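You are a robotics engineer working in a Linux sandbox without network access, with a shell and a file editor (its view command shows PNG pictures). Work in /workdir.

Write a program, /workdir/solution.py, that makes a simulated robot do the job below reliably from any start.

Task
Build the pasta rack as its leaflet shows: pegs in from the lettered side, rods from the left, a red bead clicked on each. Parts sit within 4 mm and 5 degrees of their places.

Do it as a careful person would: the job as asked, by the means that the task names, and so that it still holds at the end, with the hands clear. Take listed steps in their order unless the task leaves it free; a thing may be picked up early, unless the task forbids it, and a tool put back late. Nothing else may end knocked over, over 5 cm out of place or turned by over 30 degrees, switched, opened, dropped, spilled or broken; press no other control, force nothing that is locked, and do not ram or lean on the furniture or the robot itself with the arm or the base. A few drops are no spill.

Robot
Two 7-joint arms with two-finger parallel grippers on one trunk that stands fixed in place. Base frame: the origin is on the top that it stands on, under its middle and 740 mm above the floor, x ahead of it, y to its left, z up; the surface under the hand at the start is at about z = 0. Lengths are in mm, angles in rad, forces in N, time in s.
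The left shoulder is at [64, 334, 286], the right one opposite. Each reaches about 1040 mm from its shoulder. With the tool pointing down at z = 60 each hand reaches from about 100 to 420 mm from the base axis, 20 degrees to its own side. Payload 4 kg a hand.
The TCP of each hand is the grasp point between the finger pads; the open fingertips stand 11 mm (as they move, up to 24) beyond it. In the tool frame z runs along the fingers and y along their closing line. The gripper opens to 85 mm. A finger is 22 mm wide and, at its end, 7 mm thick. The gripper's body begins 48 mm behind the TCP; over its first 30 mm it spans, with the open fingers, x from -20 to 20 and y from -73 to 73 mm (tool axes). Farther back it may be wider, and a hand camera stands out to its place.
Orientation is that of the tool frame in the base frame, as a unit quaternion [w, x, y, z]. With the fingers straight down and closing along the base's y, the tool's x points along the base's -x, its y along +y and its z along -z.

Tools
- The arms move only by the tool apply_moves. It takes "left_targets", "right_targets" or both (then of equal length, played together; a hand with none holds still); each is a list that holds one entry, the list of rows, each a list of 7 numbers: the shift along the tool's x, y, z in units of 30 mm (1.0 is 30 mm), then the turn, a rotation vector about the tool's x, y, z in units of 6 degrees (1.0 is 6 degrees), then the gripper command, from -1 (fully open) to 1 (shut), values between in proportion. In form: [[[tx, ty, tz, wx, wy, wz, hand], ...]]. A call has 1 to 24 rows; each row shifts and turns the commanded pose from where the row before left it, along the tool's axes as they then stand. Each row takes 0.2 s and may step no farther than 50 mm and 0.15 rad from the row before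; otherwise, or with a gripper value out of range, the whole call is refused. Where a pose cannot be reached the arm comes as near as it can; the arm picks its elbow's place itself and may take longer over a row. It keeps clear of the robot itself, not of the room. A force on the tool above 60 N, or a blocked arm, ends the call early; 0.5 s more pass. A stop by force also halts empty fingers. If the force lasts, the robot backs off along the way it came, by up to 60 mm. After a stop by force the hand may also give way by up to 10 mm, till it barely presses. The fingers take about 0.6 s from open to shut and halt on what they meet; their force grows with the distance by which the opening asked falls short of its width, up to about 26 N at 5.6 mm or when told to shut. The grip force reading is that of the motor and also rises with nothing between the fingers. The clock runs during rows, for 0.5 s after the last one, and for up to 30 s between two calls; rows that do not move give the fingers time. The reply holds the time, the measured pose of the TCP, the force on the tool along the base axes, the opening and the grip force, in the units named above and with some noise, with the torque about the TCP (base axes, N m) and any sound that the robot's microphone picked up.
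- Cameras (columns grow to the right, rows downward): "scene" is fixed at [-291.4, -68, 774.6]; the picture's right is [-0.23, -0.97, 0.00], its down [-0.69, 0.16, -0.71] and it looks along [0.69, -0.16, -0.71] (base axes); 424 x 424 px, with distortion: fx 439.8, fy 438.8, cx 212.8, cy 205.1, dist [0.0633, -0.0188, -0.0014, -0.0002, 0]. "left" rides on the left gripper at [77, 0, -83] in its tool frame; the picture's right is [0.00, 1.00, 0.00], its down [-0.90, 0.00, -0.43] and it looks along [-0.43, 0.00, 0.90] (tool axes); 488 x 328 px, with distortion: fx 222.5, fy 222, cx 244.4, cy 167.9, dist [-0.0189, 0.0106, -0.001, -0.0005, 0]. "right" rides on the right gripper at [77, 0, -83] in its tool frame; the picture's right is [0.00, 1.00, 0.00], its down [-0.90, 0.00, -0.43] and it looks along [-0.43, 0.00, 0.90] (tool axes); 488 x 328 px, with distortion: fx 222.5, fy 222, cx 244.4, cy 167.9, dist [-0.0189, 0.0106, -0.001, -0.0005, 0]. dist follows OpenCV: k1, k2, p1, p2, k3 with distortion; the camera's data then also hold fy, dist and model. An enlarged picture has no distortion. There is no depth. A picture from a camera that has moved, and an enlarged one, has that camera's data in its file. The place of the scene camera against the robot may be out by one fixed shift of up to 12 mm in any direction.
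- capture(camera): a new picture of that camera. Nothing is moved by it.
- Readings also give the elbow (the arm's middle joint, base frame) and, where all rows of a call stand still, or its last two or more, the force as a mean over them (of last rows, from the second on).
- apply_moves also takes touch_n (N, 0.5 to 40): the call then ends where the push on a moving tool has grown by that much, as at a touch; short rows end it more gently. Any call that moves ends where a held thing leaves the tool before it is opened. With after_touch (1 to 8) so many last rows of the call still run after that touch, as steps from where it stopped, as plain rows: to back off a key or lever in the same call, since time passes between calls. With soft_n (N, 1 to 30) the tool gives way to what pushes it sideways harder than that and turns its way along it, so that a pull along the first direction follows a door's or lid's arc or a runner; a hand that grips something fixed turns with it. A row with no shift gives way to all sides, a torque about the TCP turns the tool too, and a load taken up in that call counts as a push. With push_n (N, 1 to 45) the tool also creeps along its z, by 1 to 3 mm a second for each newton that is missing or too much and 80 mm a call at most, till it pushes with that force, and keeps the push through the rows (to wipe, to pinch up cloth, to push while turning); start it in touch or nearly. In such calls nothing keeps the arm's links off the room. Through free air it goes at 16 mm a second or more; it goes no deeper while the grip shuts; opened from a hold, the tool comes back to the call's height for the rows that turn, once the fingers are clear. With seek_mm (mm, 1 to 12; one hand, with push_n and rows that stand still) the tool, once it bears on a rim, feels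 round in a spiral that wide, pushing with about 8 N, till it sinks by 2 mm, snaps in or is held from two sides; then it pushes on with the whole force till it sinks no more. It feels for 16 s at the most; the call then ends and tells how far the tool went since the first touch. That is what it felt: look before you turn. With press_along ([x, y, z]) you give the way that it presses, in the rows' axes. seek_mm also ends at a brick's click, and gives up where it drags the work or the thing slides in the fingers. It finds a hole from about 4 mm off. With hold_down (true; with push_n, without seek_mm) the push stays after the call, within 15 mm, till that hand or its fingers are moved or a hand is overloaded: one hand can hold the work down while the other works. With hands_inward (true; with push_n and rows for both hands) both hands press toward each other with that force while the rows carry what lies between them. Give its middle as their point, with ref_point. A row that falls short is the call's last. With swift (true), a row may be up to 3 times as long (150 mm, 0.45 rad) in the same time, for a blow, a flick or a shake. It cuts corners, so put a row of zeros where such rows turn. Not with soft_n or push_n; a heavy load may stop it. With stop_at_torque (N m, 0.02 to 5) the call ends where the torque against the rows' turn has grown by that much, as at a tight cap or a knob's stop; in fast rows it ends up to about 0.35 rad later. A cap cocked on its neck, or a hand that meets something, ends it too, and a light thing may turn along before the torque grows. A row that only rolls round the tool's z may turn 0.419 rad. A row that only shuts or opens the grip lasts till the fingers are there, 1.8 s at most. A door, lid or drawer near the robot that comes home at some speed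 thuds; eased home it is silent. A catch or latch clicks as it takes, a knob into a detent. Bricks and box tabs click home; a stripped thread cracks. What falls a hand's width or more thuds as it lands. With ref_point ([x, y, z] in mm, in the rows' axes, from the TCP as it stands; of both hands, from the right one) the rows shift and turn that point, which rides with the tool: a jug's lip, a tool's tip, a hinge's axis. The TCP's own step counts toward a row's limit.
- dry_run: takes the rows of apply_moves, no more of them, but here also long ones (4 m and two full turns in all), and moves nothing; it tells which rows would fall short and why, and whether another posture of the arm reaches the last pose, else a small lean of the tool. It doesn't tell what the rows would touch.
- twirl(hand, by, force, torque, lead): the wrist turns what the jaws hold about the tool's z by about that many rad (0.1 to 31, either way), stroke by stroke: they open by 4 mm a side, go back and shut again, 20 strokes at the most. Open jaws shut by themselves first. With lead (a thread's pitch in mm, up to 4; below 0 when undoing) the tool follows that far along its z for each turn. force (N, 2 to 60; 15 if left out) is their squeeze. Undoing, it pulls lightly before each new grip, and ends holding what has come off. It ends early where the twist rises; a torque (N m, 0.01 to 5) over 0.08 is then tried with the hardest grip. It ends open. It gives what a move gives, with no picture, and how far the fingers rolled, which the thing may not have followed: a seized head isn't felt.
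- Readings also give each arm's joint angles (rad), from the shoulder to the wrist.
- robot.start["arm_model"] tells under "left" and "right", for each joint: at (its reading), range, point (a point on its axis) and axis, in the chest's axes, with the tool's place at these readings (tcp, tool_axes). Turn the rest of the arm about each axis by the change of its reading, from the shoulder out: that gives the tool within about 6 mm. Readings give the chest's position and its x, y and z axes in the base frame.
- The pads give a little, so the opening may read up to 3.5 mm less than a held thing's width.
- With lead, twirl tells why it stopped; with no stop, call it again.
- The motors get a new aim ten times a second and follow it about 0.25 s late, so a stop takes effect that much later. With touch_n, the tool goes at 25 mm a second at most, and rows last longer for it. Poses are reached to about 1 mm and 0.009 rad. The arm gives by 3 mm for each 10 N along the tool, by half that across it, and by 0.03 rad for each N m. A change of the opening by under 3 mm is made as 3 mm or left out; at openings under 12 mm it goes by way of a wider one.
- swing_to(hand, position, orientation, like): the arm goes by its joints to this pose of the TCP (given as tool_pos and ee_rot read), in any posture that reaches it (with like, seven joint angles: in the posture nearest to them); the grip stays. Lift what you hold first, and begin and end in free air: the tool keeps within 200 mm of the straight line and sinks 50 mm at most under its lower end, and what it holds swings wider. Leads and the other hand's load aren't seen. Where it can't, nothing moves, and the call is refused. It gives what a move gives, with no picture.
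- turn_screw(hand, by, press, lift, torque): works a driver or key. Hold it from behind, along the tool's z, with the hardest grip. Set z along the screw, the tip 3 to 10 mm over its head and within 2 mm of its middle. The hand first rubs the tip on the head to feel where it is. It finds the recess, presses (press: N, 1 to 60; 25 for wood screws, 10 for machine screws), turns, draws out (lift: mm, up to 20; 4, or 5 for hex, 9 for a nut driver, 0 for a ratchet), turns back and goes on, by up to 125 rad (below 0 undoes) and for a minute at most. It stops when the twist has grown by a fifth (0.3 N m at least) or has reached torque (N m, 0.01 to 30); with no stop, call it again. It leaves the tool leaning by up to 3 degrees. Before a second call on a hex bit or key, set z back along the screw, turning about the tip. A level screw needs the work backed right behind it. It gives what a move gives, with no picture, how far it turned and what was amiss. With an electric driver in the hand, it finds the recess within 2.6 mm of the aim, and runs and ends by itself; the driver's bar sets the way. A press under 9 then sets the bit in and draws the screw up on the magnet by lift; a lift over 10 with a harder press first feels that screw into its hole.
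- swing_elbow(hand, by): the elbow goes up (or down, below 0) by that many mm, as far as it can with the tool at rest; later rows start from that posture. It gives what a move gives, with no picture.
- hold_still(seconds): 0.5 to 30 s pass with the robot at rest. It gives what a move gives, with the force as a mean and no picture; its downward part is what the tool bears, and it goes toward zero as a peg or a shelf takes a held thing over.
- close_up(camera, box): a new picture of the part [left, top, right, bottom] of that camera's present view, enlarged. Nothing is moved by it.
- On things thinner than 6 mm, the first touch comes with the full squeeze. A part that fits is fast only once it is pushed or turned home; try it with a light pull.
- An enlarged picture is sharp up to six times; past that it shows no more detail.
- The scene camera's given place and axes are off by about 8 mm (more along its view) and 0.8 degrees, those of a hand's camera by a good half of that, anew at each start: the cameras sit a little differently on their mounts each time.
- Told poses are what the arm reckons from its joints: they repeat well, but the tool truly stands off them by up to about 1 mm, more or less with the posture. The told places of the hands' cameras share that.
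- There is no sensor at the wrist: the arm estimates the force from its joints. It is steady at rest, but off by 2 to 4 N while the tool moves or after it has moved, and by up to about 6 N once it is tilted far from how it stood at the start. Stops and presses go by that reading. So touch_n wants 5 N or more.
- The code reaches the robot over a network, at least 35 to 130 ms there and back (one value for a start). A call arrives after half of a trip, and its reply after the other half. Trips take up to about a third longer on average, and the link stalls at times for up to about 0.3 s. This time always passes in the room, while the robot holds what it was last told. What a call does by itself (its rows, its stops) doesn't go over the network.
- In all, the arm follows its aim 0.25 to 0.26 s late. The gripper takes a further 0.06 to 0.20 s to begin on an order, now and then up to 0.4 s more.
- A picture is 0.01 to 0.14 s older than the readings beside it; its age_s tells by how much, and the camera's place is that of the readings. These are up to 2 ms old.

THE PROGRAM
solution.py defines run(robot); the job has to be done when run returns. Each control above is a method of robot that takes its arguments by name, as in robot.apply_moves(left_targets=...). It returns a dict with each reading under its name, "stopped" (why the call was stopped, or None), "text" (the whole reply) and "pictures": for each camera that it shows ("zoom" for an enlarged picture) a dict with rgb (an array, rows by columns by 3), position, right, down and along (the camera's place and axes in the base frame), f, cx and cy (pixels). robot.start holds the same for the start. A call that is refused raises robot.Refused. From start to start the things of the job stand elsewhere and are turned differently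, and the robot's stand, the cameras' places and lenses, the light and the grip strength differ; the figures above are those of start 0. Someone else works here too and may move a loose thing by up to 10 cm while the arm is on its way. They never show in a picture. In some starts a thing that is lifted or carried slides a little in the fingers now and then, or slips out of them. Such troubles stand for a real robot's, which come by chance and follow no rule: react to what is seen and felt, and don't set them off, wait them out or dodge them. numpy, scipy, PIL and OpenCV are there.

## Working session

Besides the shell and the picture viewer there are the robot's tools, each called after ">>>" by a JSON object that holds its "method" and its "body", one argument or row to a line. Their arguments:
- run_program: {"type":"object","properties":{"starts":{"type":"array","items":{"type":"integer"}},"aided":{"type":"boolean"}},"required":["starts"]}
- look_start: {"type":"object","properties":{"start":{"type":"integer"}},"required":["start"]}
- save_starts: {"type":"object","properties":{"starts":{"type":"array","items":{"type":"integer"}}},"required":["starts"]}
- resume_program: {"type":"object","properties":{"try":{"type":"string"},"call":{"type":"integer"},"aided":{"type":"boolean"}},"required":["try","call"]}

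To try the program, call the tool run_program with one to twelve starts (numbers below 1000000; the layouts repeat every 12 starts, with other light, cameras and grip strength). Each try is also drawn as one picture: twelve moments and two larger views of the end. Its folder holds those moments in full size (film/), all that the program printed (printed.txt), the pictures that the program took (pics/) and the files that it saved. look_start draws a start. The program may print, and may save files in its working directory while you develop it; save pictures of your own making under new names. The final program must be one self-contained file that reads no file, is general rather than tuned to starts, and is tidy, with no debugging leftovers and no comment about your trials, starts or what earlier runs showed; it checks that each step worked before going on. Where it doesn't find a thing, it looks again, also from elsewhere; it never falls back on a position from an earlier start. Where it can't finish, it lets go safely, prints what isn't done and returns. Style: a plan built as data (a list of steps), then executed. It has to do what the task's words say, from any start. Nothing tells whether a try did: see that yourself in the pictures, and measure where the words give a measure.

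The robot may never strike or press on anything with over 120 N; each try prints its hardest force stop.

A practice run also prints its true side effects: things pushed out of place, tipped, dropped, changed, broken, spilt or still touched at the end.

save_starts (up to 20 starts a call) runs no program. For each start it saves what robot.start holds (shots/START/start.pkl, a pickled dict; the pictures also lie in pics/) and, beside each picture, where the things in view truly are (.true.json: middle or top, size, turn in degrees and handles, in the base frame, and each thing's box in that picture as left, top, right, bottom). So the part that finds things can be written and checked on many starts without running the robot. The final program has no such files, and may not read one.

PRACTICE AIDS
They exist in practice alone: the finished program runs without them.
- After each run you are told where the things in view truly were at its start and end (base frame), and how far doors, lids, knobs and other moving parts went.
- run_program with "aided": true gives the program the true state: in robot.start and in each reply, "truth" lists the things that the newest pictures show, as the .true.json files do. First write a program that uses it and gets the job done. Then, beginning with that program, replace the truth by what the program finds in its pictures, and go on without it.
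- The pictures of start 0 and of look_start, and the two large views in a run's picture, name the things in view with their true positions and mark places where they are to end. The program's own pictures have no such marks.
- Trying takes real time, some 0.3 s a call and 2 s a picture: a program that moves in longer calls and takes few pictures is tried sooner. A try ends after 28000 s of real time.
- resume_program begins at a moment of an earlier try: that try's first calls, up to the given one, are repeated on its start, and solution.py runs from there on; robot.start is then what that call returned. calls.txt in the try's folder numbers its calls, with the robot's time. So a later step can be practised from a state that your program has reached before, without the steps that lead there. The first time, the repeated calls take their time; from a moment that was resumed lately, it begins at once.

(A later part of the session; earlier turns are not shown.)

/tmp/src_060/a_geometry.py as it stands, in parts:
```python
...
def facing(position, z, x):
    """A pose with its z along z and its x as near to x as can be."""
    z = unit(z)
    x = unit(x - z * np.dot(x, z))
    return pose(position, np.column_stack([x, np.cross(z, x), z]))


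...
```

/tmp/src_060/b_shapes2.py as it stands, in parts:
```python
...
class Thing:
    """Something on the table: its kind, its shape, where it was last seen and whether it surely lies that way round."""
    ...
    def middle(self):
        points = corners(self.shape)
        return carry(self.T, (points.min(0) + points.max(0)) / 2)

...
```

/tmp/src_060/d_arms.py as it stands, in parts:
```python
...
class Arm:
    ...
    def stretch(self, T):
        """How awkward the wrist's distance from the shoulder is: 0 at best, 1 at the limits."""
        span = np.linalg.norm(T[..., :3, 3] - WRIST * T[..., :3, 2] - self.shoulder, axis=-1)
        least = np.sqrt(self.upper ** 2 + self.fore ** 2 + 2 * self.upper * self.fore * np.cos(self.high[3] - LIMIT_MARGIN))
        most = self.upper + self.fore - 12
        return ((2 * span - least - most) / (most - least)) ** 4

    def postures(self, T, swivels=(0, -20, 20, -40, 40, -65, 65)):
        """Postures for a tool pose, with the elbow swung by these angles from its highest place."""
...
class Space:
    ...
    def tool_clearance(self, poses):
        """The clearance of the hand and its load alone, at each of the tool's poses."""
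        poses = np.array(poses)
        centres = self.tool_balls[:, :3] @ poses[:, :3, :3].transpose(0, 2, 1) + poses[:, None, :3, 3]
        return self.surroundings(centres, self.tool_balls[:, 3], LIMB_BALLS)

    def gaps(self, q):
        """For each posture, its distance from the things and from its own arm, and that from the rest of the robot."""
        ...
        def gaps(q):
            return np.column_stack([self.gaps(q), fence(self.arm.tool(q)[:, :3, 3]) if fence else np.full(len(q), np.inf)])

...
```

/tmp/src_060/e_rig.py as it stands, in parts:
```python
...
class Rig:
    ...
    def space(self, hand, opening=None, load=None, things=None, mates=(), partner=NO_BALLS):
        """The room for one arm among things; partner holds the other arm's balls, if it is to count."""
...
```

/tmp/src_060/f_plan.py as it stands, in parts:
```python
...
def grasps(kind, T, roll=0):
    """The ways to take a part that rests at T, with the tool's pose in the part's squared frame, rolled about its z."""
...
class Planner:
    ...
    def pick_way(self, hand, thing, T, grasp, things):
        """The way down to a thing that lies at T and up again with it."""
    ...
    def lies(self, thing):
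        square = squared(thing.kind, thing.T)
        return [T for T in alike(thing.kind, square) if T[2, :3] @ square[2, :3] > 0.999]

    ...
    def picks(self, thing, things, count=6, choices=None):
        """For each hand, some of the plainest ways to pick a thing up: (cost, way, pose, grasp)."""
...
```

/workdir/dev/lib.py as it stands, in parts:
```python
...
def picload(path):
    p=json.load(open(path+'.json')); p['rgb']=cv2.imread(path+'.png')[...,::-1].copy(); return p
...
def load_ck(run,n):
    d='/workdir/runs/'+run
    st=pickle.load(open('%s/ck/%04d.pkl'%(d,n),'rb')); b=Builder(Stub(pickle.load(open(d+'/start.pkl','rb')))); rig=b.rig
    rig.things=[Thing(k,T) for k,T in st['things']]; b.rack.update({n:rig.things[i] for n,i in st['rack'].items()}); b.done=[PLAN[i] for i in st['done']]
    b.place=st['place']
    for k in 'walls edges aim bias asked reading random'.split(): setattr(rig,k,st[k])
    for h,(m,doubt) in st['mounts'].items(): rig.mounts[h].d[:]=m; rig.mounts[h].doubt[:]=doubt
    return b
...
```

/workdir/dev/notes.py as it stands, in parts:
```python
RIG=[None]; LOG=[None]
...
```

View /tmp/m.png

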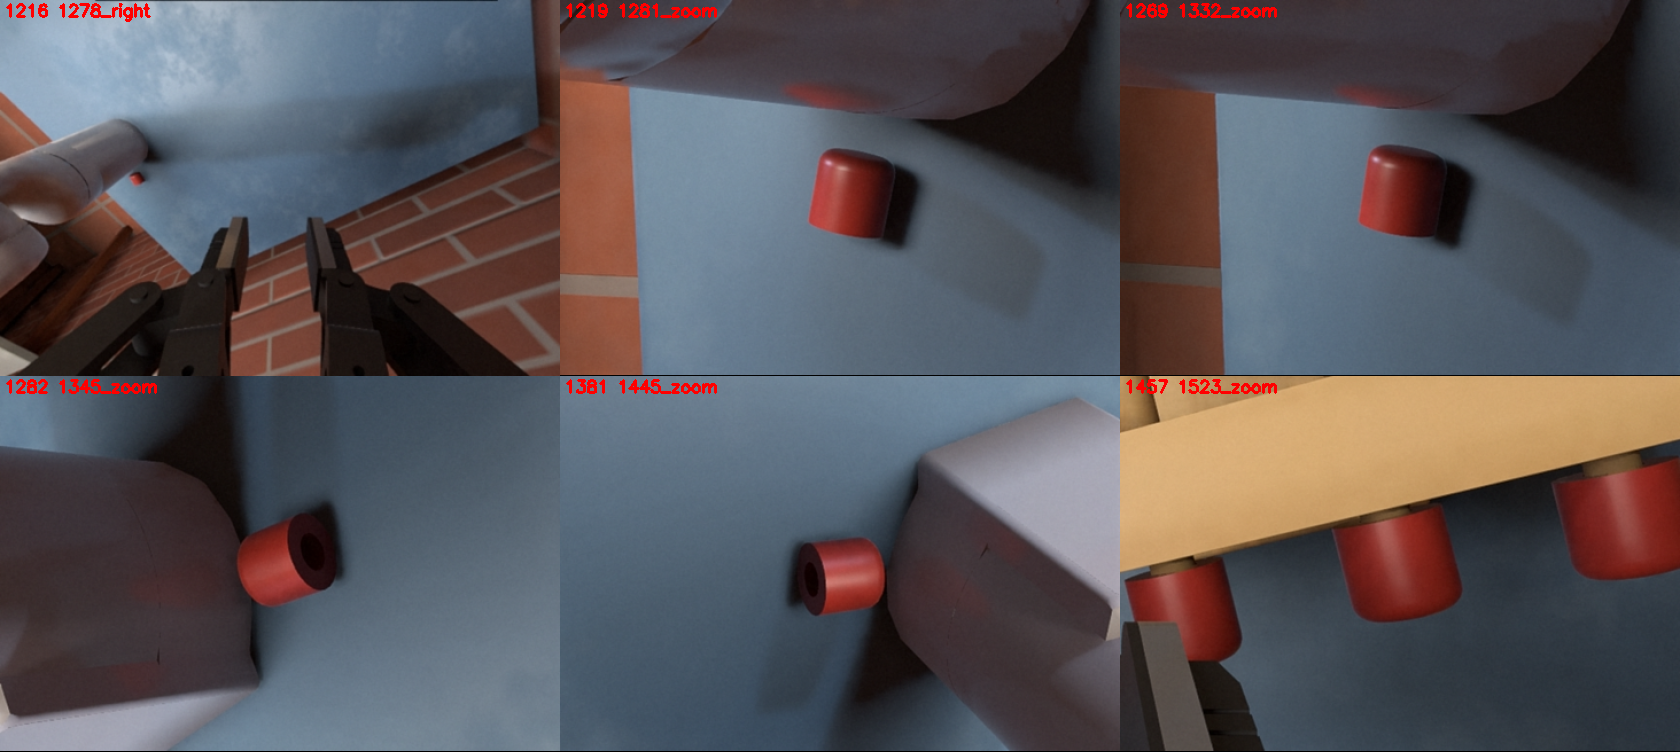

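```bash
cd /workdir; cat dev/lib.py; cat dev/b.sh; ls runs/059_start126/ck | tail -12; sed -n 1,306p src/d_arms.py
```

```text
import glob,pickle,sys,time,json
for _f in sorted(glob.glob('/workdir/src/*.py')): exec(compile(open(_f).read(),_f,'exec'))
np.set_printoptions(precision=2, suppress=True, linewidth=170)
def draw(sights,sc=2,gamma=1):
    v=sights[0].view
    im=cv2.resize((255*(v.rgb/255.)**gamma).astype(np.uint8),None,fx=sc,fy=sc,interpolation=cv2.INTER_CUBIC)
    for s in sights:
        p,_,_=s.outline()
        for u in v.pixels(carry(s.place(),p)): cv2.circle(im,tuple(int(a) for a in ((u+.5)*sc-.5)*16),16,(0,255,0),-1,cv2.LINE_AA,4)
        if hasattr(s,'target'):
            for u,e in zip(s.target,s.errors()):
                if abs(e)>1: cv2.circle(im,tuple(int(a) for a in ((u+.5)*sc-.5)*16),16,(255,0,255),-1,cv2.LINE_AA,4)
    return im
def mont(ims,cols,out='/tmp/m.png'):
    h=max(i.shape[0] for i in ims);w=max(i.shape[1] for i in ims)
    m=np.zeros((h*(-(-len(ims)//cols)),w*cols,3),np.uint8)
    for k,i in enumerate(ims): m[k//cols*h:k//cols*h+i.shape[0],k%cols*w:k%cols*w+i.shape[1]]=i if i.ndim==3 else i[...,None]
    cv2.imwrite(out,m[...,::-1])
def dimfit(sights,looses,make,dims,names,reaches=(2,1,1,.7,.7),sig=3):
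    """joint fit of poses and dimensions (dev only)"""
    dims=np.array(dims,float)
    for reach in reaches:
        for s in sights: s.shape=make(dims)[s.key]
        fit(sights,looses,(reach,))
        for s in sights: s.match(reach)
        free=[(l,k) for l in looses for k in range(6) if l.leeway[k]>0]
        err=lambda: np.concatenate([s.errors() for s in sights]); e=err(); J=[]
        for l,k in free:
            l.d[k]+=.01;J.append((err()-e)/.01);l.d[k]-=.01
        for k in range(len(dims)):
            d=dims.copy();d[k]+=.002;new=make(d);col=[]
            for s in sights:
                eye=inv(s.place())[:3,3]
                P=np.vstack([new[s.key].marks[:,:3],new[s.key].outline(eye)[0]])
                if not len(s.points): continue
                from scipy.spatial import cKDTree
                idx=cKDTree(P).query(s.points)[1]; old=s.points; e0=s.errors(); ok=np.linalg.norm(P[idx]-old,axis=1)<.01
                s.points=P[idx]; col.append((s.errors()-e0)/.002*ok); s.points=old
            J.append(np.concatenate(col))
        J=np.array(J).T; lee=np.r_[[l.leeway[k] for l,k in free],[sig]*len(dims)]; now=np.r_[[l.d[k] for l,k in free],np.zeros(len(dims))]
        sc=np.concatenate([np.full(len(s.points),s.scale) for s in sights]);tr=np.concatenate([s.trust for s in sights]); st=np.zeros(len(lee))
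        for sh in (1,.6,.4,.3,.25):
            w=tr/(1.5+.6*sc)**2/(1+((e+J@st)/np.maximum(sh*reach*sc,.6))**2)**2
            H=J.T@(J*w[:,None])+np.diag(lee**-2); st=-np.linalg.solve(H,J.T@(w*e)+now/lee**2)
        for (l,k),c in zip(free,st): l.d[k]+=c
        dims+=st[len(free):]
    for s in sights: s.shape=make(dims)[s.key]
    print('support',fit(sights,looses,(.7,)))
    for n,d,s in zip(names,dims,np.sqrt(np.diag(np.linalg.inv(H)))[len(free):]): print('  %s %.2f +- %.2f'%(n,d,s))
    return dims
def vload(d):
    v=View.__new__(View); v.__dict__.update(d); v.mount=Loose(d['mount'],[0]*6); v.slack=Loose(np.eye(4),(0.3,0.3,0.3,.06,.06,.06)); return v
def picload(path):
    p=json.load(open(path+'.json')); p['rgb']=cv2.imread(path+'.png')[...,::-1].copy(); return p
class Shot:
    Refused=Exception
    def __init__(s,n): s.start=pickle.load(open('/workdir/shots/%d/start.pkl'%n,'rb'))
exec(open('/workdir/dev/notes.py').read())
class Stub:
    Refused=Exception; n=0
    def __init__(s,start): s.start=start
def load_views(path):
    start,dumps,reading=pickle.load(open(path,'rb')); rig=Rig(Stub(start)); rig.reading=reading; views=[]
    for d in dumps:
        v=vload(d); v.mount=rig.mounts[v.hand]; views.append(v)
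    return rig,views
def chartpic(views,things,z=16):
    sh,w=layer(views,z); im=np.dstack([sh[...,1]*255,sh[...,0]*255,(w>0)*120]).astype(np.uint8); im=cv2.resize(im,None,fx=2,fy=2)
    for t in things:
        for c,h in t.shape.boxes:
            p=carry(t.T,c+h*np.array(list(itertools.product((-1,1),repeat=3))))[:,:2]
            cv2.polylines(im,[cv2.convexHull((((p-CORNER)/CELL+.5)*2)[:,::-1].astype(np.int32))],True,(0,200,0),1)
    return im[::-1,::-1]
def load_world(d,views=True):
    w=pickle.load(open(d+'/world.pkl','rb')); rig,vs=load_views(d+'/views.pkl')
    for h,m in w['mounts'].items(): rig.mounts[h].d[:]=m
    rig.things=[Thing(k,T) for k,T in w['things']]; rig.walls,rig.edges=w['walls'],w['edges']
    return rig,vs
def load_ck(run,n):
    d='/workdir/runs/'+run
    st=pickle.load(open('%s/ck/%04d.pkl'%(d,n),'rb')); b=Builder(Stub(pickle.load(open(d+'/start.pkl','rb')))); rig=b.rig
    rig.things=[Thing(k,T) for k,T in st['things']]; b.rack.update({n:rig.things[i] for n,i in st['rack'].items()}); b.done=[PLAN[i] for i in st['done']]
    b.place=st['place']
    for k in 'walls edges aim bias asked reading random'.split(): setattr(rig,k,st[k])
    for h,(m,doubt) in st['mounts'].items(): rig.mounts[h].d[:]=m; rig.mounts[h].doubt[:]=doubt
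    return b
class Fake:
    """kinematic stand-in for swings"""
    class Refused(Exception): pass
    def __init__(s,rig): s.rig=rig; s.start=rig.robot.start; s.n=0; s.travel=0; rig.robot=s; RIG[0]=None
    def set(s,hand,q):
        r=dict(s.rig.reading,stopped=None,text=''); T=s.rig.arms[hand].tool(np.array(q)[None])[0]; x,y,z,w=Rotation.from_matrix(T[:3,:3]).as_quat()
        s.travel+=np.abs(np.array(q)-s.rig.joints(hand)).max(); r[hand+'_joint angles']=list(q); r[hand+'_tool_pos']=T[:3,3]; r[hand+'_ee_rot']=[w,x,y,z]; s.n+=1; return r
    def swing_to(s,hand,position,orientation,like): return s.set(hand,like)
    def hold_still(s,seconds): return dict(s.rig.reading,stopped=None,text='')
#!/bin/bash
# b.sh [run-folder call]: the development build, resumed from a checkpoint if one is given
cd /workdir; dev/build.sh dev/proto.py dev/notes.py dev/y2.py
if [ -n "$1" ]; then echo "RESUME=('/workdir/runs/$1',$2)" >> solution.py; fi
0691.pkl
0728.pkl
0750.pkl
0790.pkl
0822.pkl
0856.pkl
0881.pkl
0923.pkl
0963.pkl
1003.pkl
1061.pkl
1107.pkl


# ------------------------------------------------------------------ the arms' kinematics and bulk

WRIST = 309.5
LIMIT_MARGIN = 0.12
TRUNK = np.array([(0, 0, 25, 55), (-73, 0, 104, 40), (-35, 0, 98, 34), (0, 0, 65, 45), (35, 0, 98, 33), (62, 0, 98, 33)]
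                 + [(20 - 0.22 * z, 0, z, 24 + 0.02 * z) for z in range(110, 1300, 40)], float)
BEHIND_TRUNK = np.array([(-130 - 0.22 * z, 0, z, 150) for z in range(480, 1300, 160)], float)
BERTH, SHOULDER_EASE = 55.0, 5.0


def hand_balls(opening):
    """Balls (x, y, z, radius) in the tool's frame that fill the hand."""
    tip, pad = tip_reach(opening), opening / 2
    outer = np.array([0, 53.5 + 0.11 * opening, -64 - 0.22 * opening])
    knuckle, root = np.array([0, pad + 26, tip - 53]), np.array([0, 13, -78])
    finger = [(x, pad + 3.5, tip - 3.5, 3.8) for x in (-7.5, 0, 7.5)]
    finger += [(x, pad + 6.5, tip - z, 7.2) for x in (-4.5, 4.5) for z in (12, 22, 32)]
    finger += [(*(knuckle + (outer - knuckle) * s), 10.5) for s in (0, 0.25, 0.5, 0.75, 1)]
    finger += [(*(np.array([x, pad + 7.5, tip - 43]) * (1 - s) + s * (root + x * X)), 8)
               for x in (-9, 9) for s in (0, 0.25, 0.5)]
    finger += [(0, pad + 16, tip - 49, 10), (0, 22, -72, 23), (64, 33, -151, 24), (-40, 12, -100, 23)]
    finger = np.array(finger, float)
    body = [(0, 0, -68, 23), (0, 0, -122, 48), (83, 0, -96, 25), (55, 0, -112, 15), (64, 0, -151, 22)]
    body += [(0, 0, z, 48) for z in (-165, -200, -235, -270)]
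    return np.vstack([finger, finger * (1, -1, 1, 1), body])


def spin(axis, angles):
    K = np.cross(np.eye(3), axis)
    return np.eye(3) + np.sin(angles)[:, None, None] * K + (1 - np.cos(angles))[:, None, None] * (K @ K)


class Arm:
    """One arm's kinematics, for many postures at once."""

    def __init__(self, model, chest):
        self.at = np.array(model["at"])
        self.low, self.high = np.array(model["range"]).T
        self.axis = unit(np.array(model["axis"]) @ chest[:3, :3].T)
        self.point = carry(chest, model["point"])
        axes = Rotation.from_matrix(np.array(model["tool_axes"]).T).as_matrix()
        self.home = chest @ pose(model["tcp"], axes)
        self.shoulder = np.r_[self.point[0, :2], self.point[1, 2]]
        self.upper, self.fore = (np.linalg.norm(self.point[k + 2] - self.point[k]) for k in (1, 3))
        turns, _ = self.links(np.zeros((1, 7)))
        upright = np.array([turns[k][0] @ self.axis[k] for k in range(7)])
        self.sense = np.sign([upright[k, 1 if k % 2 else 2] for k in range(7)])
        self.upright = self.tool(np.zeros((1, 7)))[0, :3, :3]
        self.column = np.array([(*self.shoulder[:2], z, 52) for z in range(20, 240, 35)] + [(*self.shoulder, 70)])

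    def links(self, q):
        R, t, turns, shifts = np.eye(3)[None], np.zeros((1, 3)), [], []
        for k in range(7):
            step = spin(self.axis[k], q[:, k] - self.at[k])
            t = t + (R @ (self.point[k] - step @ self.point[k])[..., None])[..., 0]
            R = R @ step
            turns.append(R)
            shifts.append(t)
        return turns, shifts

    def tool(self, q, links=None):
        turns, shifts = links or self.links(q)
        T = np.tile(np.eye(4), (len(q), 1, 1))
        T[:, :3, :3], T[:, :3, 3] = turns[6], shifts[6]
        return T @ self.home

    def solve(self, T, q, rounds=6):
        """The postures nearest to q that put the tool at T, and which of them truly do."""
        for k in range(rounds + 1):
            turns, shifts = links = self.links(q)
            now = self.tool(q, links)
            error = np.hstack([(T[:3, 3] - now[:, :3, 3]) / 300,
                               0.5 * np.cross(now[:, :3, :3], T[:3, :3], axis=-2).sum(-1)])
            if k == rounds or np.abs(error).max() < 3e-4:
                break
            axes = np.stack([R @ a for R, a in zip(turns, self.axis)], 1)
            points = np.stack([R @ p + t for R, t, p in zip(turns, shifts, self.point)], 1)
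            J = np.concatenate([np.cross(axes, now[:, None, :3, 3] - points) / 300, axes], 2)
            pull = np.linalg.solve(J.transpose(0, 2, 1) @ J + 1e-3 * np.eye(6), error[..., None])
            q = q + np.clip((J @ pull)[..., 0], -0.3, 0.3)
        return q, (np.abs(error).max(1) < 3e-3) & (self.room(q) > 0)

    def room(self, q):
        """How far the postures stay from the joints' limits, beyond a margin."""
        return np.minimum(q - self.low, self.high - q).min(-1) - LIMIT_MARGIN

    def stretch(self, T):
        """How awkward the wrist's distance from the shoulder is: 0 at best, 1 at the limits."""
        span = np.linalg.norm(T[..., :3, 3] - WRIST * T[..., :3, 2] - self.shoulder, axis=-1)
        least = np.sqrt(self.upper ** 2 + self.fore ** 2 + 2 * self.upper * self.fore * np.cos(self.high[3] - LIMIT_MARGIN))
        most = self.upper + self.fore - 12
        return ((2 * span - least - most) / (most - least)) ** 4

    def postures(self, T, swivels=(0, -20, 20, -40, 40, -65, 65)):
        """Postures for a tool pose, with the elbow swung by these angles from its highest place."""
        reach = T[:3, 3] - WRIST * T[:3, 2] - self.shoulder
        span = np.linalg.norm(reach)
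        if not abs(self.upper - self.fore) + 20 < span < self.upper + self.fore - 12:
            return np.zeros((0, 7))
        axes = facing(X, reach, Z + 1e-3 * X)[:3, :3]
        ahead = (self.upper ** 2 - self.fore ** 2 + span ** 2) / (2 * span)
        swivel, shoulder, wrist = np.array(list(itertools.product(np.radians(swivels), (1, -1), (1, -1)))).T
        elbow = ahead * axes[:, 2] + np.sqrt(self.upper ** 2 - ahead ** 2) * (
            np.cos(swivel)[:, None] * axes[:, 0] + np.sin(swivel)[:, None] * axes[:, 1])
        R, angles = np.eye(3)[None], []
        for way, sign in ((elbow, shoulder), (reach - elbow, 1), (T[:3, :3] @ self.upright.T[:, 2], wrist)):
            local = (R.transpose(0, 2, 1) @ unit(way)[..., None])[..., 0]
            angles += [np.arctan2(sign * local[:, 1], sign * local[:, 0]), sign * np.arccos(np.clip(local[:, 2], -1, 1))]
            R = R @ spin(Z, angles[-2]) @ spin(Y, angles[-1])
        rest = R.transpose(0, 2, 1) @ T[:3, :3] @ self.upright.T
        q = np.column_stack(angles + [np.arctan2(rest[:, 1, 0], rest[:, 0, 0])]) * self.sense
        q, good = self.solve(T, q[self.room(q) > -0.1]) if (self.room(q) > -0.1).any() else (q, np.zeros(len(q), bool))
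        return q[good]

    def balls(self, q, tool_balls):
        """Centres and radii of the balls that fill the arm's links and what its tool bears."""
        turns, shifts = links = self.links(q)
        shoulder, elbow, wrist = (turns[k] @ self.point[k] + shifts[k] for k in (1, 3, 5))
        limbs = [shoulder + (elbow - shoulder) * s for s in np.linspace(0.15, 1, 7)]
        limbs += [elbow + (wrist - elbow) * s for s in np.linspace(0.2, 1, 6)]
        T = self.tool(q, links)
        borne = tool_balls[:, :3] @ T[:, :3, :3].transpose(0, 2, 1) + T[:, None, :3, 3]
        radii = np.r_[62, 56, 54, 54, 56, 62, 72, 60, 52, 48, 48, 50, 58, tool_balls[:, 3]]
        return np.concatenate([np.stack(limbs, 1), borne], 1), radii


LIMB_BALLS = 13


def box_gaps(box, centres, radii):
    """How far each ball stays from a placed box."""
    beyond = np.abs(carry(box[0], centres)) - box[1]
    return np.linalg.norm(np.maximum(beyond, 0), axis=-1) + np.minimum(beyond.max(-1), 0) - radii


def ball_gaps(centres, radii, balls):
    """How far each ball stays from the nearest of some others."""
    square = (centres ** 2).sum(-1)[..., None] - 2 * centres @ balls[:, :3].T + (balls[:, :3] ** 2).sum(-1)
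    return (np.sqrt(np.maximum(square, 0)) - balls[:, 3]).min(-1, initial=np.inf) - radii


class Space:
    """The room that one arm has among boxes, walls and other balls.

    Its tool bears the hand's balls and the load's; the load may touch the boxes called mates.
    """

    def __init__(self, arm, hand, load, boxes, mates, walls, others):
        self.arm, self.tool_balls, self.walls, self.others = arm, np.vstack([hand, load]), walls, others
        self.bare = LIMB_BALLS + len(hand)
        self.boxes = [(box, np.inf) for box in boxes] + [(box, self.bare) for box in mates]
        self.top = max((box[2][1][2] for box, _ in self.boxes), default=0)

    def surroundings(self, centres, radii, first=0):
        """For each set of balls, its least distance from the table, the walls and the boxes."""
        padded = radii + np.where(radii > 40, 10, 0)
        gaps = centres[..., 2] - radii + np.where(np.arange(len(radii)) + first < self.bare, 0.5, 6)
        for normal, offset in self.walls:
            gaps = np.minimum(gaps, offset - centres @ normal - padded)
        rows, columns = np.nonzero(centres[..., 2] - padded < self.top + 30)
        near, size, least = centres[rows, columns], padded[columns], gaps[rows, columns]
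        if len(near):
            reach = size[:, None] + 30
            lowest, highest = near - reach, near + reach
            bottom, top = lowest.min(0), highest.max(0)
            for box, limit in self.boxes:
                low, high = box[2]
                if (top > low).all() and (bottom < high).all():
                    close = np.nonzero(((highest > low) & (lowest < high)).all(1) & (columns + first < limit))[0]
                    least[close] = np.minimum(least[close], box_gaps(box, near[close], size[close]))
            gaps[rows, columns] = least
        return gaps.min(1)

    def tool_clearance(self, poses):
        """The clearance of the hand and its load alone, at each of the tool's poses."""
        poses = np.array(poses)
        centres = self.tool_balls[:, :3] @ poses[:, :3, :3].transpose(0, 2, 1) + poses[:, None, :3, 3]
        return self.surroundings(centres, self.tool_balls[:, 3], LIMB_BALLS)

    def gaps(self, q):
        """For each posture, its distance from the things and from its own arm, and that from the rest of the robot."""
        centres, radii = self.arm.balls(q, self.tool_balls)
        own = np.linalg.norm(centres[:, LIMB_BALLS:, None] - centres[:, None, :8], axis=-1) - radii[:8]
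        near = np.min([self.surroundings(centres, radii), (own.min(2) - radii[LIMB_BALLS:]).min(1),
                       ball_gaps(centres[:, 8:], radii[8:], self.arm.column).min(1) - 8], 0)
        others = ball_gaps(centres, radii, self.others) - 14
        others[:, :2] *= SHOULDER_EASE
        return np.column_stack([near, others.min(1)])

    def clearance(self, q):
        return np.minimum(self.gaps(q).min(1), 30)

    def hop(self, start, goal, longest):
        """The next posture on the way to goal: a swing may not dip far, and must be short near the rest of the robot."""
        for count in itertools.count(int(np.abs(goal - start).max() / longest) + 1):
            q = np.linspace(start, start + (goal - start) / count, 9)
            tool, limbs = self.arm.tool(q)[:, 2, 3], self.arm.balls(q, NO_BALLS)[0][:, 6:, 2].min(1)
            ends = min(tool[0], tool[-1])
            roomy = np.abs(q[-1] - start).max() < 0.12 or self.gaps(q)[:, 1].min() > BERTH - 10
            if roomy and tool.min() > ends - 25 and limbs.min() > min(ends + 5, limbs[0] - 30):
                break
        return goal if count == 1 else q[-1]

    def follow(self, poses, q):
        """Postures along straight moves through the poses, from those given: (posture, step, joint), and a cost for each."""
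        path = [poses[0]]
        for a, b in zip(poses, poses[1:]):
            far, angle = apart(a, b)
            count = int(max(far / 25, angle / 8)) + 1
            path += [glide(a, b, (k + 1) / count) for k in range(count)]
        trail, least = q[:, None][:, :0], np.full(len(q), np.inf)
        for T in path:
            if not len(q):
                break
            new, good = self.arm.solve(T, q)
            least = np.minimum(least, self.clearance(new))
            good &= (least > 0) & (np.abs(new - q).max(1) < 0.5)
            trail, q, least = np.concatenate([trail, new[:, None]], 1)[good], new[good], least[good]
        if not len(q):
            return trail, least
        strain = np.maximum(0.35 - self.arm.room(trail).min(1), 0) * 4
        strain += np.maximum(0.3 - np.abs(trail[..., 5]).min(1), 0) * 4 + np.maximum(0.6 - trail[..., 3].min(1), 0) * 4
        return trail, strain + np.maximum(12 - least, 0) * 0.15 + np.abs(trail[:, -1] - trail[:, 0]).max(1) * 0.5

    def route(self, start, goal, random, margins=(22, BERTH), fence=None, known=None):
        """Postures from start to goal with clear straight swings between them, or None.

        fence, if given, tells how far places of the tool lie within the bounds that it has to keep to.
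        """
        def gaps(q):
            return np.column_stack([self.gaps(q), fence(self.arm.tool(q)[:, :3, 3]) if fence else np.full(len(q), np.inf)])

        ends, margins = np.array([start, goal]), (*margins, 0)
        spare = np.minimum(gaps(ends) - 1.5, margins)

        def clear(a, b):
            q = np.linspace(a, b, int(np.abs(b - a).max() / 0.035) + 2)
            away = np.abs(q[:, None] - ends).max(2, keepdims=True)
            needed = np.minimum((spare + 60 * np.maximum(away - 0.05, 0)).min(1), margins)
            return all((gaps(q[k::4]) >= needed[k::4]).all() for k in (2, 0, 1, 3) if len(q) > k)

        for way in ([start, goal], known):
            if way and all(clear(a, b) for a, b in zip(way, way[1:])):
                return way
        trees = [[[start]], [[goal]]]
        low, high = self.arm.low + LIMIT_MARGIN, self.arm.high - LIMIT_MARGIN
        for attempt in range(1400):
            mine, theirs = trees[attempt % 2], trees[1 - attempt % 2]
            aim = np.clip(start + (goal - start) * random.random() + random.normal(0, 0.25 + attempt % 700 / 400, 7), low, high)
            trail = min(mine, key=lambda t: np.linalg.norm(t[-1] - aim))
            new = trail[-1] + (aim - trail[-1]) * min(1, 0.6 / np.linalg.norm(aim - trail[-1]))
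            if clear(trail[-1], new):
                mine.append(trail + [new])
                link = min(theirs, key=lambda t: np.linalg.norm(t[-1] - new))
                if clear(new, link[-1]):
                    way = (trail + [new] + link[::-1])[::1 if attempt % 2 == 0 else -1]
                    return shorten(way, clear, random)
        return None


def glide(A, B, share):
    """The pose part of the way along a straight, evenly turning move."""
    return pose(A[:3, 3] + (B[:3, 3] - A[:3, 3]) * share, between(A, B, share)[:3, :3])


def shorten(way, clear, random):
    for _ in range(12):
        k = 0
        while k < len(way) - 2:
            if clear(way[k], way[k + 2]):
                del way[k + 1]
            else:
                k += 1
        if len(way) > 2:
            k = random.integers(1, len(way) - 1)
            new = way[k] + (way[k - 1] + way[k + 1] - 2 * way[k]) * 0.2
            if clear(way[k - 1], new) and clear(new, way[k + 1]):
                way[k] = new
    return way


def placed_boxes(shape, T, margin=0.0):
    """A shape's boxes as the clearance test wants them."""
    boxes = []
    for centre, half in shape.boxes:
        frame, extent = T @ pose(centre), np.abs(T[:3, :3]) @ (half + margin)
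        boxes.append((inv(frame), half + margin, (frame[:3, 3] - extent, frame[:3, 3] + extent)))
    return boxes


def boxes_of(things):
    return [box for thing in things for box in placed_boxes(thing.shape, thing.T)]


def filling_balls(load):
    """Balls that fill a load: a thing and its pose in the tool's frame."""
    balls = [np.zeros((0, 4))]
    for centre, half in load[0].shape.boxes if load else ():
        radius = min(half.min(), 15)
        spacing = max(radius, 8) * (1 if np.median(half) < 40 else 2.5)
        axes = [np.linspace(radius - h, h - radius, int(np.ceil((h - radius) / spacing)) + 1) for h in half]
        points = carry(load[1], centre + np.array(list(itertools.product(*axes))))
        balls.append(np.column_stack([points, np.full(len(points), radius)]))
    return np.vstack(balls)
```

```bash
cd /workdir; cat > /tmp/t1.py <<'EOF'
exec(open('/workdir/dev/lib.py').read())
RIG[0]=None
b=load_ck('059_start126',1107); rig=b.rig; P=b.planner
print([ (t.kind,t.middle.round()) for t in rig.things if t not in b.rack.values()], rig.walls, rig.edges)
print({h:a.shoulder for h,a in rig.arms.items()}, [a.high[3] for a in rig.arms.values()], rig.arms['right'].upper, rig.arms['right'].fore)
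s=pickle.load(open('/workdir/shots/6/start.pkl','rb')) if __import__('os').path.exists('/workdir/shots/6/start.pkl') else None
# bead pose from the pictures
d='/workdir/runs/060_start138/pics/'
for n in ('1281_zoom','1345_zoom','1445_zoom'):
    p=picload(d+n); im=p['rgb'].astype(float); r=(im[...,0]>1.9*im[...,1]+15)&(im[...,0]>1.7*im[...,2]+10)
    k,lab,st,cen=cv2.connectedComponentsWithStats(r.astype(np.uint8)); i=1+np.argmax(st[1:,4])
    ray=np.array(p['along'])+np.array(p['right'])*(cen[i,0]-p['cx'])/p['f']+np.array(p['down'])*(cen[i,1]-p['cy'])/p['f']
    o=np.array(p['position']); print(n,o,o+ray*(11-o[2])/ray[2],p['right'],p['down'])
EOF
python /tmp/t1.py; grep -n "def space" -A22 src/e_rig.py; grep -n "def way" -A24 src/e_rig.py; sed -n 330,372p src/f_plan.py
```

```text
[('leaflet', array([568., 112., 132.])), ('rest', array([245., 419.,   7.]))] [(array([ 0.01, -1.  ,  0.  ]), np.float64(686.257253153773)), (array([1.  , 0.01, 0.  ]), np.float64(739.3171781842082)), (array([-0.01,  1.  ,  0.  ]), np.float64(779.8841517018976)), (array([-1., -0., -0.]), 480.0)] [(array([-1.  , -0.01,  0.  ]), np.float64(50.90830687745956)), (array([ 0.01, -1.  ,  0.  ]), np.float64(691.257253153773)), (array([1.  , 0.01, 0.  ]), np.float64(744.3171781842082)), (array([-0.01,  1.  ,  0.  ]), np.float64(784.8841517018976))]
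{'left': array([ 60.13, 329.88, 285.7 ]), 'right': array([  59.87, -330.12,  285.7 ])} [np.float64(2.53073), np.float64(2.53073)] 420.89920408572874 314.478075547406
1281_zoom [ 208.6 -390.   315.4] [  33.76 -390.14   11.  ] [0.8674, -0.0072, -0.4976] [0.1145, -0.9702, 0.2136]
1345_zoom [ -51.3 -551.   226.7] [  44.45 -388.92   11.  ] [-0.3884, -0.6572, -0.6459] [-0.9153, 0.3562, 0.1879]
1445_zoom [-123.7 -482.8  222.8] [  32.6  -390.38   11.  ] [0.1165, 0.8812, 0.4581] [0.6662, -0.4115, 0.622]
65:    def space(self, hand, opening=None, load=None, things=None, mates=(), partner=NO_BALLS):
66-        """The room for one arm among things; partner holds the other arm's balls, if it is to count."""
67-        held = [entry[0] for entry in (load, *self.load.values()) if entry]
68-        things = [thing for thing in (self.things if things is None else things) if thing not in held]
69-        boxes, touched = (boxes_of(thing for thing in things if (thing in mates) == wanted) for wanted in (False, True))
70-        column = self.arms[other(hand)].column
71-        others = [TRUNK, BEHIND_TRUNK, column, column[-1] + (0, 0, 45, -5), partner]
72-        opening = self.opening(hand) if opening is None else opening
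73-        return Space(self.arms[hand], hand_balls(opening), filling_balls(load), boxes, touched, self.walls, np.vstack(others))
74-
75-    def over_table(self, slope, points):
76-        """How far points lie within the low air over the open table, where a part that falls can be picked up again.
77-
78-        The higher they are, the farther they should be from the table's edges, by that slope.
79-        """
80-        margin = 130 + slope * (points[:, 2] - 100)
81-        gaps = [offset - margin - points @ normal for normal, offset in self.edges] + [CEILING - points[:, 2]]
82-        gaps += [box_gaps(boxes_of([t])[0], points * (1, 1, 0), 70) for t in self.things if t.kind == "leaflet"]
83-        stands = np.vstack([TRUNK[:6], *(arm.column[0] for arm in self.arms.values())]) * (1, 1, 0, 1)
84-        return np.min(gaps + [ball_gaps(points * (1, 1, 0), 40, stands)], 0)
85-
86-    def fences(self, hand):
87-        """The bounds for a hand's routes, from the strictest to none."""
97:    def way(self, hand, poses, space, starts=None, since=None):
98-        """The best posture for straight moves through the poses, coming from the present one or that given; or None."""
99-        if starts is None:
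100-            starts = self.arms[hand].postures(poses[0])
101-            starts = starts[~self.cut_off(hand, starts, since)]
102-        trail, cost = space.follow(poses, starts)
103-        if not len(trail):
104-            return None
105-        arm = self.arms[hand]
106-        elbow = arm.balls(trail[:, 0], np.zeros((0, 4)))[0][:, 6]
107-        cost = cost + (arm.shoulder[2] + arm.upper - elbow[:, 2]) / 300
108-        swing = 0.3 * np.abs(trail[:, 0] - self.joints(hand)) if since is None else 0.6 * np.abs(trail[:, 0] - since)
109-        cost = cost + swing.max(1) + 0.1 * np.abs(trail[:, 0, [0, 2, 4]]).sum(1)
110-        return Way(hand, poses, trail[cost.argmin()], cost.min())
111-
112-    # moves
113-
114-    def rows(self, hand, poses, step, count=None):
115-        rows, now = [], self.aim[hand]
116-        for target in poses:
117-            far, angle = apart(now, target)
118-            steps, start = count or int(max(far / step, angle / min(6, step / 4))) + 1, now
119-            for k in range(steps):
120-                new = glide(start, target, (k + 1) / steps)
121-                d = untwist(inv(now) @ new)
        finals lists the (hand, grasp) by which it should be easy to take from there; rest tells how it is to lie, if not as now.
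        """
        options = []
        for cost, pick, T, grasp in picks or self.picks(thing, self.rig.things):
            poses, costs = self.spots(thing, T if rest is None else rest, keep_clear)
            stretch = self.rig.arms[pick.hand].stretch(poses @ grasp.G)
            onward = np.min([self.rig.arms[hand].stretch(poses @ final.G) for hand, final in finals], 0) if finals else 0
            costs = cost + costs + 2 * stretch + 2 * onward + np.linalg.norm(poses[:, :3, 3] - T[:3, 3], axis=1) / 500
            costs += 0.3 * (1 - (poses[:, :3, :3] * T[:3, :3]).sum((1, 2)) / 3) + self.rig.random.random(len(poses)) * 0.3
            good = np.nonzero((stretch < 1) & (onward < 1))[0]
            options += [(costs[k], pick, T, grasp, poses[k]) for k in good[np.argsort(costs[good])[:25]]]
        for cost, pick, T, grasp, spot in sorted(options, key=lambda option: option[0])[:80]:
            if self.put_way(pick.hand, thing, spot, grasp, self.rig.things) and suits(spot):
                return pick, T, grasp, spot
        return None

    def staging(self, step, target, thing, things, rack, keep_clear, picks=None, rest=None):
        """A detour after which the thing can go straight to its seat, among the things that will be there then."""
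        others = [t for t in things if t is not thing]
        fittings = self.fittings(step, target, thing.T if rest is None else rest, others)
        finals = list({id(grasp): (hand, grasp) for _, hand, grasp, _ in fittings}.values())

        def suits(T):
            return self.direct(step, target, Thing(thing.kind, T), others, rack, 1)

        return finals and self.detour(thing, keep_clear, finals, suits, picks, rest)


# ------------------------------------------------------------------ choosing where to build

def site(foot, margin=0):
    """The room on the table that the foot and the work on its pegs need."""
    shape = Shape().bulk((0, 0, 30), (300 + 2 * margin, 130 + 2 * margin, 60))
    for x in (-SOCKET_X, SOCKET_X):
        shape.bulk((x, -95, 30), (50 + 2 * margin, 70 + 2 * margin, 60))
    return Thing("site", foot, shape)


def last_taking(kind):
    """The step that takes the last part of a kind from the table."""
    return [step for step in FITTINGS if step.kind == kind and step.action != "feed"][-1]
```

```bash
cd /workdir; cat > /tmp/t2.py <<'EOF'
exec(open('/workdir/dev/lib.py').read())
RIG[0]=None
b=load_ck('059_start126',1107); rig=b.rig; P=b.planner
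def bead(x,y,ang):
    a=np.array([np.cos(np.radians(ang)),np.sin(np.radians(ang)),0])
    return Thing('bead',facing(np.array([x,y,11])-10.5*a,a,Z))
t=bead(33,-390,88); rig.things.append(t)
t0=time.time(); print('picks',len(P.picks(t,rig.things,1)),time.time()-t0)
TILTS=(0,15,-15,27,-27,38,-38,47,-47,55,-55,63,-63,70,-70,76,-76)
for roll in (0,12,-12,24,-24):
  for g in grasps('bead',t.T,roll):
    for T in P.lies(t)[::3]:
        at=T@g.G; hand='right'
        sp=rig.space(hand,g.opening,things=[x for x in rig.things if x is not t])
        st=rig.arms[hand].stretch(at); cl=sp.tool_clearance([at])[0]
        if st<1 and cl>0:
            q=rig.arms[hand].postures(at)
            print(roll,g.width,g.tilt,at[:3,2].round(2),'cam',at[:3,0].round(1),'st %.2f cl %.1f'%(st,cl),len(q),sp.gaps(q).round(0).tolist()[:3] if len(q) else '',bool(P.pick_way(hand,t,T,g,rig.things)))
EOF
python /tmp/t2.py
```

```text
picks 0 0.9413375854492188
0 22 47 [ 0.03  0.73 -0.68] cam [0.  0.7 0.7] st 0.70 cl 4.3 24 [[-61.0, 305.0], [-61.0, 305.0], [-62.0, 305.0]] False
0 22 47 [ 0.03  0.73 -0.68] cam [-0.  -0.7 -0.7] st 0.70 cl 4.3 25 [[-50.0, 305.0], [-61.0, 305.0], [-61.0, 305.0]] False
0 22 55 [ 0.03  0.82 -0.57] cam [0.  0.6 0.8] st 0.33 cl 4.1 24 [[-84.0, 305.0], [-84.0, 305.0], [-85.0, 305.0]] False
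0 21 55 [ 0.82 -0.03 -0.57] cam [ 0.6 -0.   0.8] st 0.62 cl 4.1 21 [[-23.0, 219.0], [-23.0, 220.0], [-23.0, 228.0]] False
0 21 63 [-0.89  0.03 -0.45] cam [-0.5  0.   0.9] st 0.78 cl 3.8 22 [[-43.0, 274.0], [-43.0, 274.0], [-43.0, 274.0]] False
0 21 63 [ 0.89 -0.03 -0.45] cam [ 0.5 -0.   0.9] st 0.30 cl 3.8 21 [[-23.0, 219.0], [-23.0, 219.0], [-23.0, 228.0]] False
12 22 47 [-0.12  0.74 -0.67] cam [0.2 0.7 0.7] st 0.70 cl 4.6 25 [[-54.0, 306.0], [-48.0, 306.0], [-48.0, 306.0]] False
12 22 47 [-0.12  0.74 -0.67] cam [-0.2 -0.7 -0.7] st 0.70 cl 4.6 25 [[-54.0, 306.0], [-48.0, 306.0], [-48.0, 306.0]] False
12 22 55 [-0.09  0.82 -0.56] cam [0.2 0.6 0.8] st 0.32 cl 4.4 23 [[-79.0, 307.0], [-74.0, 307.0], [-74.0, 307.0]] False
12 21 55 [-0.92  0.03 -0.39] cam [-0.4  0.   0.9] st 0.52 cl 6.1 22 [[-40.0, 277.0], [-40.0, 277.0], [-40.0, 277.0]] False
12 21 63 [ 0.78 -0.03 -0.63] cam [-0.6  0.  -0.8] st 0.88 cl 0.8 18 [[-23.0, 220.0], [-23.0, 220.0], [-23.0, 229.0]] False
12 21 63 [ 0.78 -0.03 -0.63] cam [ 0.6 -0.   0.8] st 0.88 cl 8.0 18 [[-23.0, 220.0], [-23.0, 220.0], [-23.0, 229.0]] False
12 21 70 [ 0.85 -0.03 -0.53] cam [ 0.5 -0.   0.8] st 0.48 cl 7.4 21 [[-23.0, 219.0], [-23.0, 219.0], [-23.0, 228.0]] False
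12 21 76 [ 0.9  -0.03 -0.44] cam [ 0.4 -0.   0.9] st 0.28 cl 6.6 21 [[-23.0, 219.0], [-23.0, 219.0], [-23.0, 228.0]] False
-12 22 47 [ 0.17  0.73 -0.67] cam [-0.1  0.7  0.7] st 0.59 cl 4.6 23 [[-39.0, 305.0], [-66.0, 305.0], [-66.0, 305.0]] False
-12 22 47 [ 0.17  0.73 -0.67] cam [ 0.1 -0.7 -0.7] st 0.59 cl 4.6 23 [[-39.0, 305.0], [-66.0, 305.0], [-66.0, 305.0]] False
-12 22 55 [ 0.15  0.81 -0.56] cam [-0.2  0.6  0.8] st 0.28 cl 4.4 23 [[-67.0, 306.0], [-88.0, 306.0], [-88.0, 306.0]] False
-12 21 38 [ 0.77 -0.03 -0.64] cam [-0.6  0.  -0.8] st 0.92 cl 3.7 14 [[-22.0, 220.0], [-22.0, 220.0], [-22.0, 229.0]] False
-12 21 38 [ 0.77 -0.03 -0.64] cam [ 0.6 -0.   0.8] st 0.92 cl 8.5 14 [[-22.0, 220.0], [-22.0, 220.0], [-22.0, 229.0]] False
-12 21 47 [ 0.86 -0.03 -0.52] cam [ 0.5 -0.   0.9] st 0.41 cl 8.6 21 [[-21.0, 218.0], [-21.0, 218.0], [-21.0, 227.0]] False
-12 21 55 [ 0.92 -0.03 -0.39] cam [ 0.4 -0.   0.9] st 0.18 cl 6.1 21 [[-20.0, 219.0], [-20.0, 219.0], [-20.0, 228.0]] False
-12 21 76 [-0.9   0.03 -0.44] cam [-0.4  0.   0.9] st 0.74 cl 6.6 22 [[-43.0, 274.0], [-43.0, 274.0], [-43.0, 274.0]] False
24 22 47 [-0.25  0.74 -0.62] cam [0.3 0.7 0.7] st 0.57 cl 4.4 22 [[-58.0, 307.0], [-34.0, 307.0], [-74.0, 307.0]] False
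24 22 47 [-0.25  0.74 -0.62] cam [-0.3 -0.7 -0.7] st 0.57 cl 4.4 23 [[-58.0, 307.0], [-34.0, 307.0], [-33.0, 307.0]] False
24 22 55 [-0.2   0.83 -0.52] cam [0.4 0.6 0.7] st 0.27 cl 2.3 21 [[-82.0, 309.0], [-90.0, 309.0], [-90.0, 309.0]] False
24 21 38 [-0.88  0.03 -0.47] cam [-0.5  0.   0.9] st 0.81 cl 12.6 22 [[-44.0, 277.0], [-44.0, 277.0], [-44.0, 277.0]] False
24 21 47 [-0.94  0.03 -0.33] cam [-0.3  0.   0.9] st 0.35 cl 1.2 22 [[-37.0, 278.0], [-37.0, 278.0], [-37.0, 278.0]] False
24 21 76 [ 0.79 -0.03 -0.62] cam [-0.6  0.  -0.8] st 0.80 cl 3.1 22 [[-21.0, 219.0], [-21.0, 219.0], [-21.0, 228.0]] False
24 21 76 [ 0.79 -0.03 -0.62] cam [ 0.6 -0.   0.8] st 0.80 cl 12.7 22 [[-21.0, 219.0], [-21.0, 219.0], [-21.0, 228.0]] False
-24 22 38 [ 0.34  0.6  -0.72] cam [-0.2  0.8  0.6] st 0.84 cl 4.5 23 [[-13.0, 284.0], [-44.0, 303.0], [-44.0, 303.0]] False
-24 22 38 [ 0.34  0.6  -0.72] cam [ 0.2 -0.8 -0.6] st 0.84 cl 4.5 23 [[-13.0, 284.0], [-44.0, 303.0], [-44.0, 303.0]] False
-24 22 47 [ 0.3   0.72 -0.62] cam [-0.3  0.7  0.7] st 0.41 cl 4.4 23 [[-29.0, 304.0], [-70.0, 306.0], [-71.0, 306.0]] False
-24 22 47 [ 0.3   0.72 -0.62] cam [ 0.3 -0.7 -0.7] st 0.41 cl 4.4 23 [[-29.0, 304.0], [-70.0, 306.0], [-71.0, 306.0]] False
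-24 22 55 [ 0.26  0.81 -0.52] cam [-0.3  0.6  0.7] st 0.20 cl 4.2 23 [[-59.0, 308.0], [-92.0, 308.0], [-92.0, 308.0]] False
-24 21 27 [ 0.78 -0.03 -0.63] cam [-0.6  0.  -0.8] st 0.86 cl 5.6 20 [[-21.0, 219.0], [-21.0, 220.0], [-21.0, 228.0]] False
-24 21 27 [ 0.78 -0.03 -0.63] cam [ 0.6 -0.   0.8] st 0.86 cl 12.9 20 [[-21.0, 219.0], [-21.0, 220.0], [-21.0, 228.0]] False
-24 21 38 [ 0.88 -0.03 -0.47] cam [ 0.5 -0.   0.9] st 0.31 cl 12.6 21 [[-19.0, 218.0], [-19.0, 218.0], [-19.0, 227.0]] False
-24 21 47 [ 0.94 -0.03 -0.33] cam [ 0.3 -0.   0.9] st 0.11 cl 1.2 21 [[-17.0, 219.0], [-17.0, 219.0], [-17.0, 228.0]] False
```

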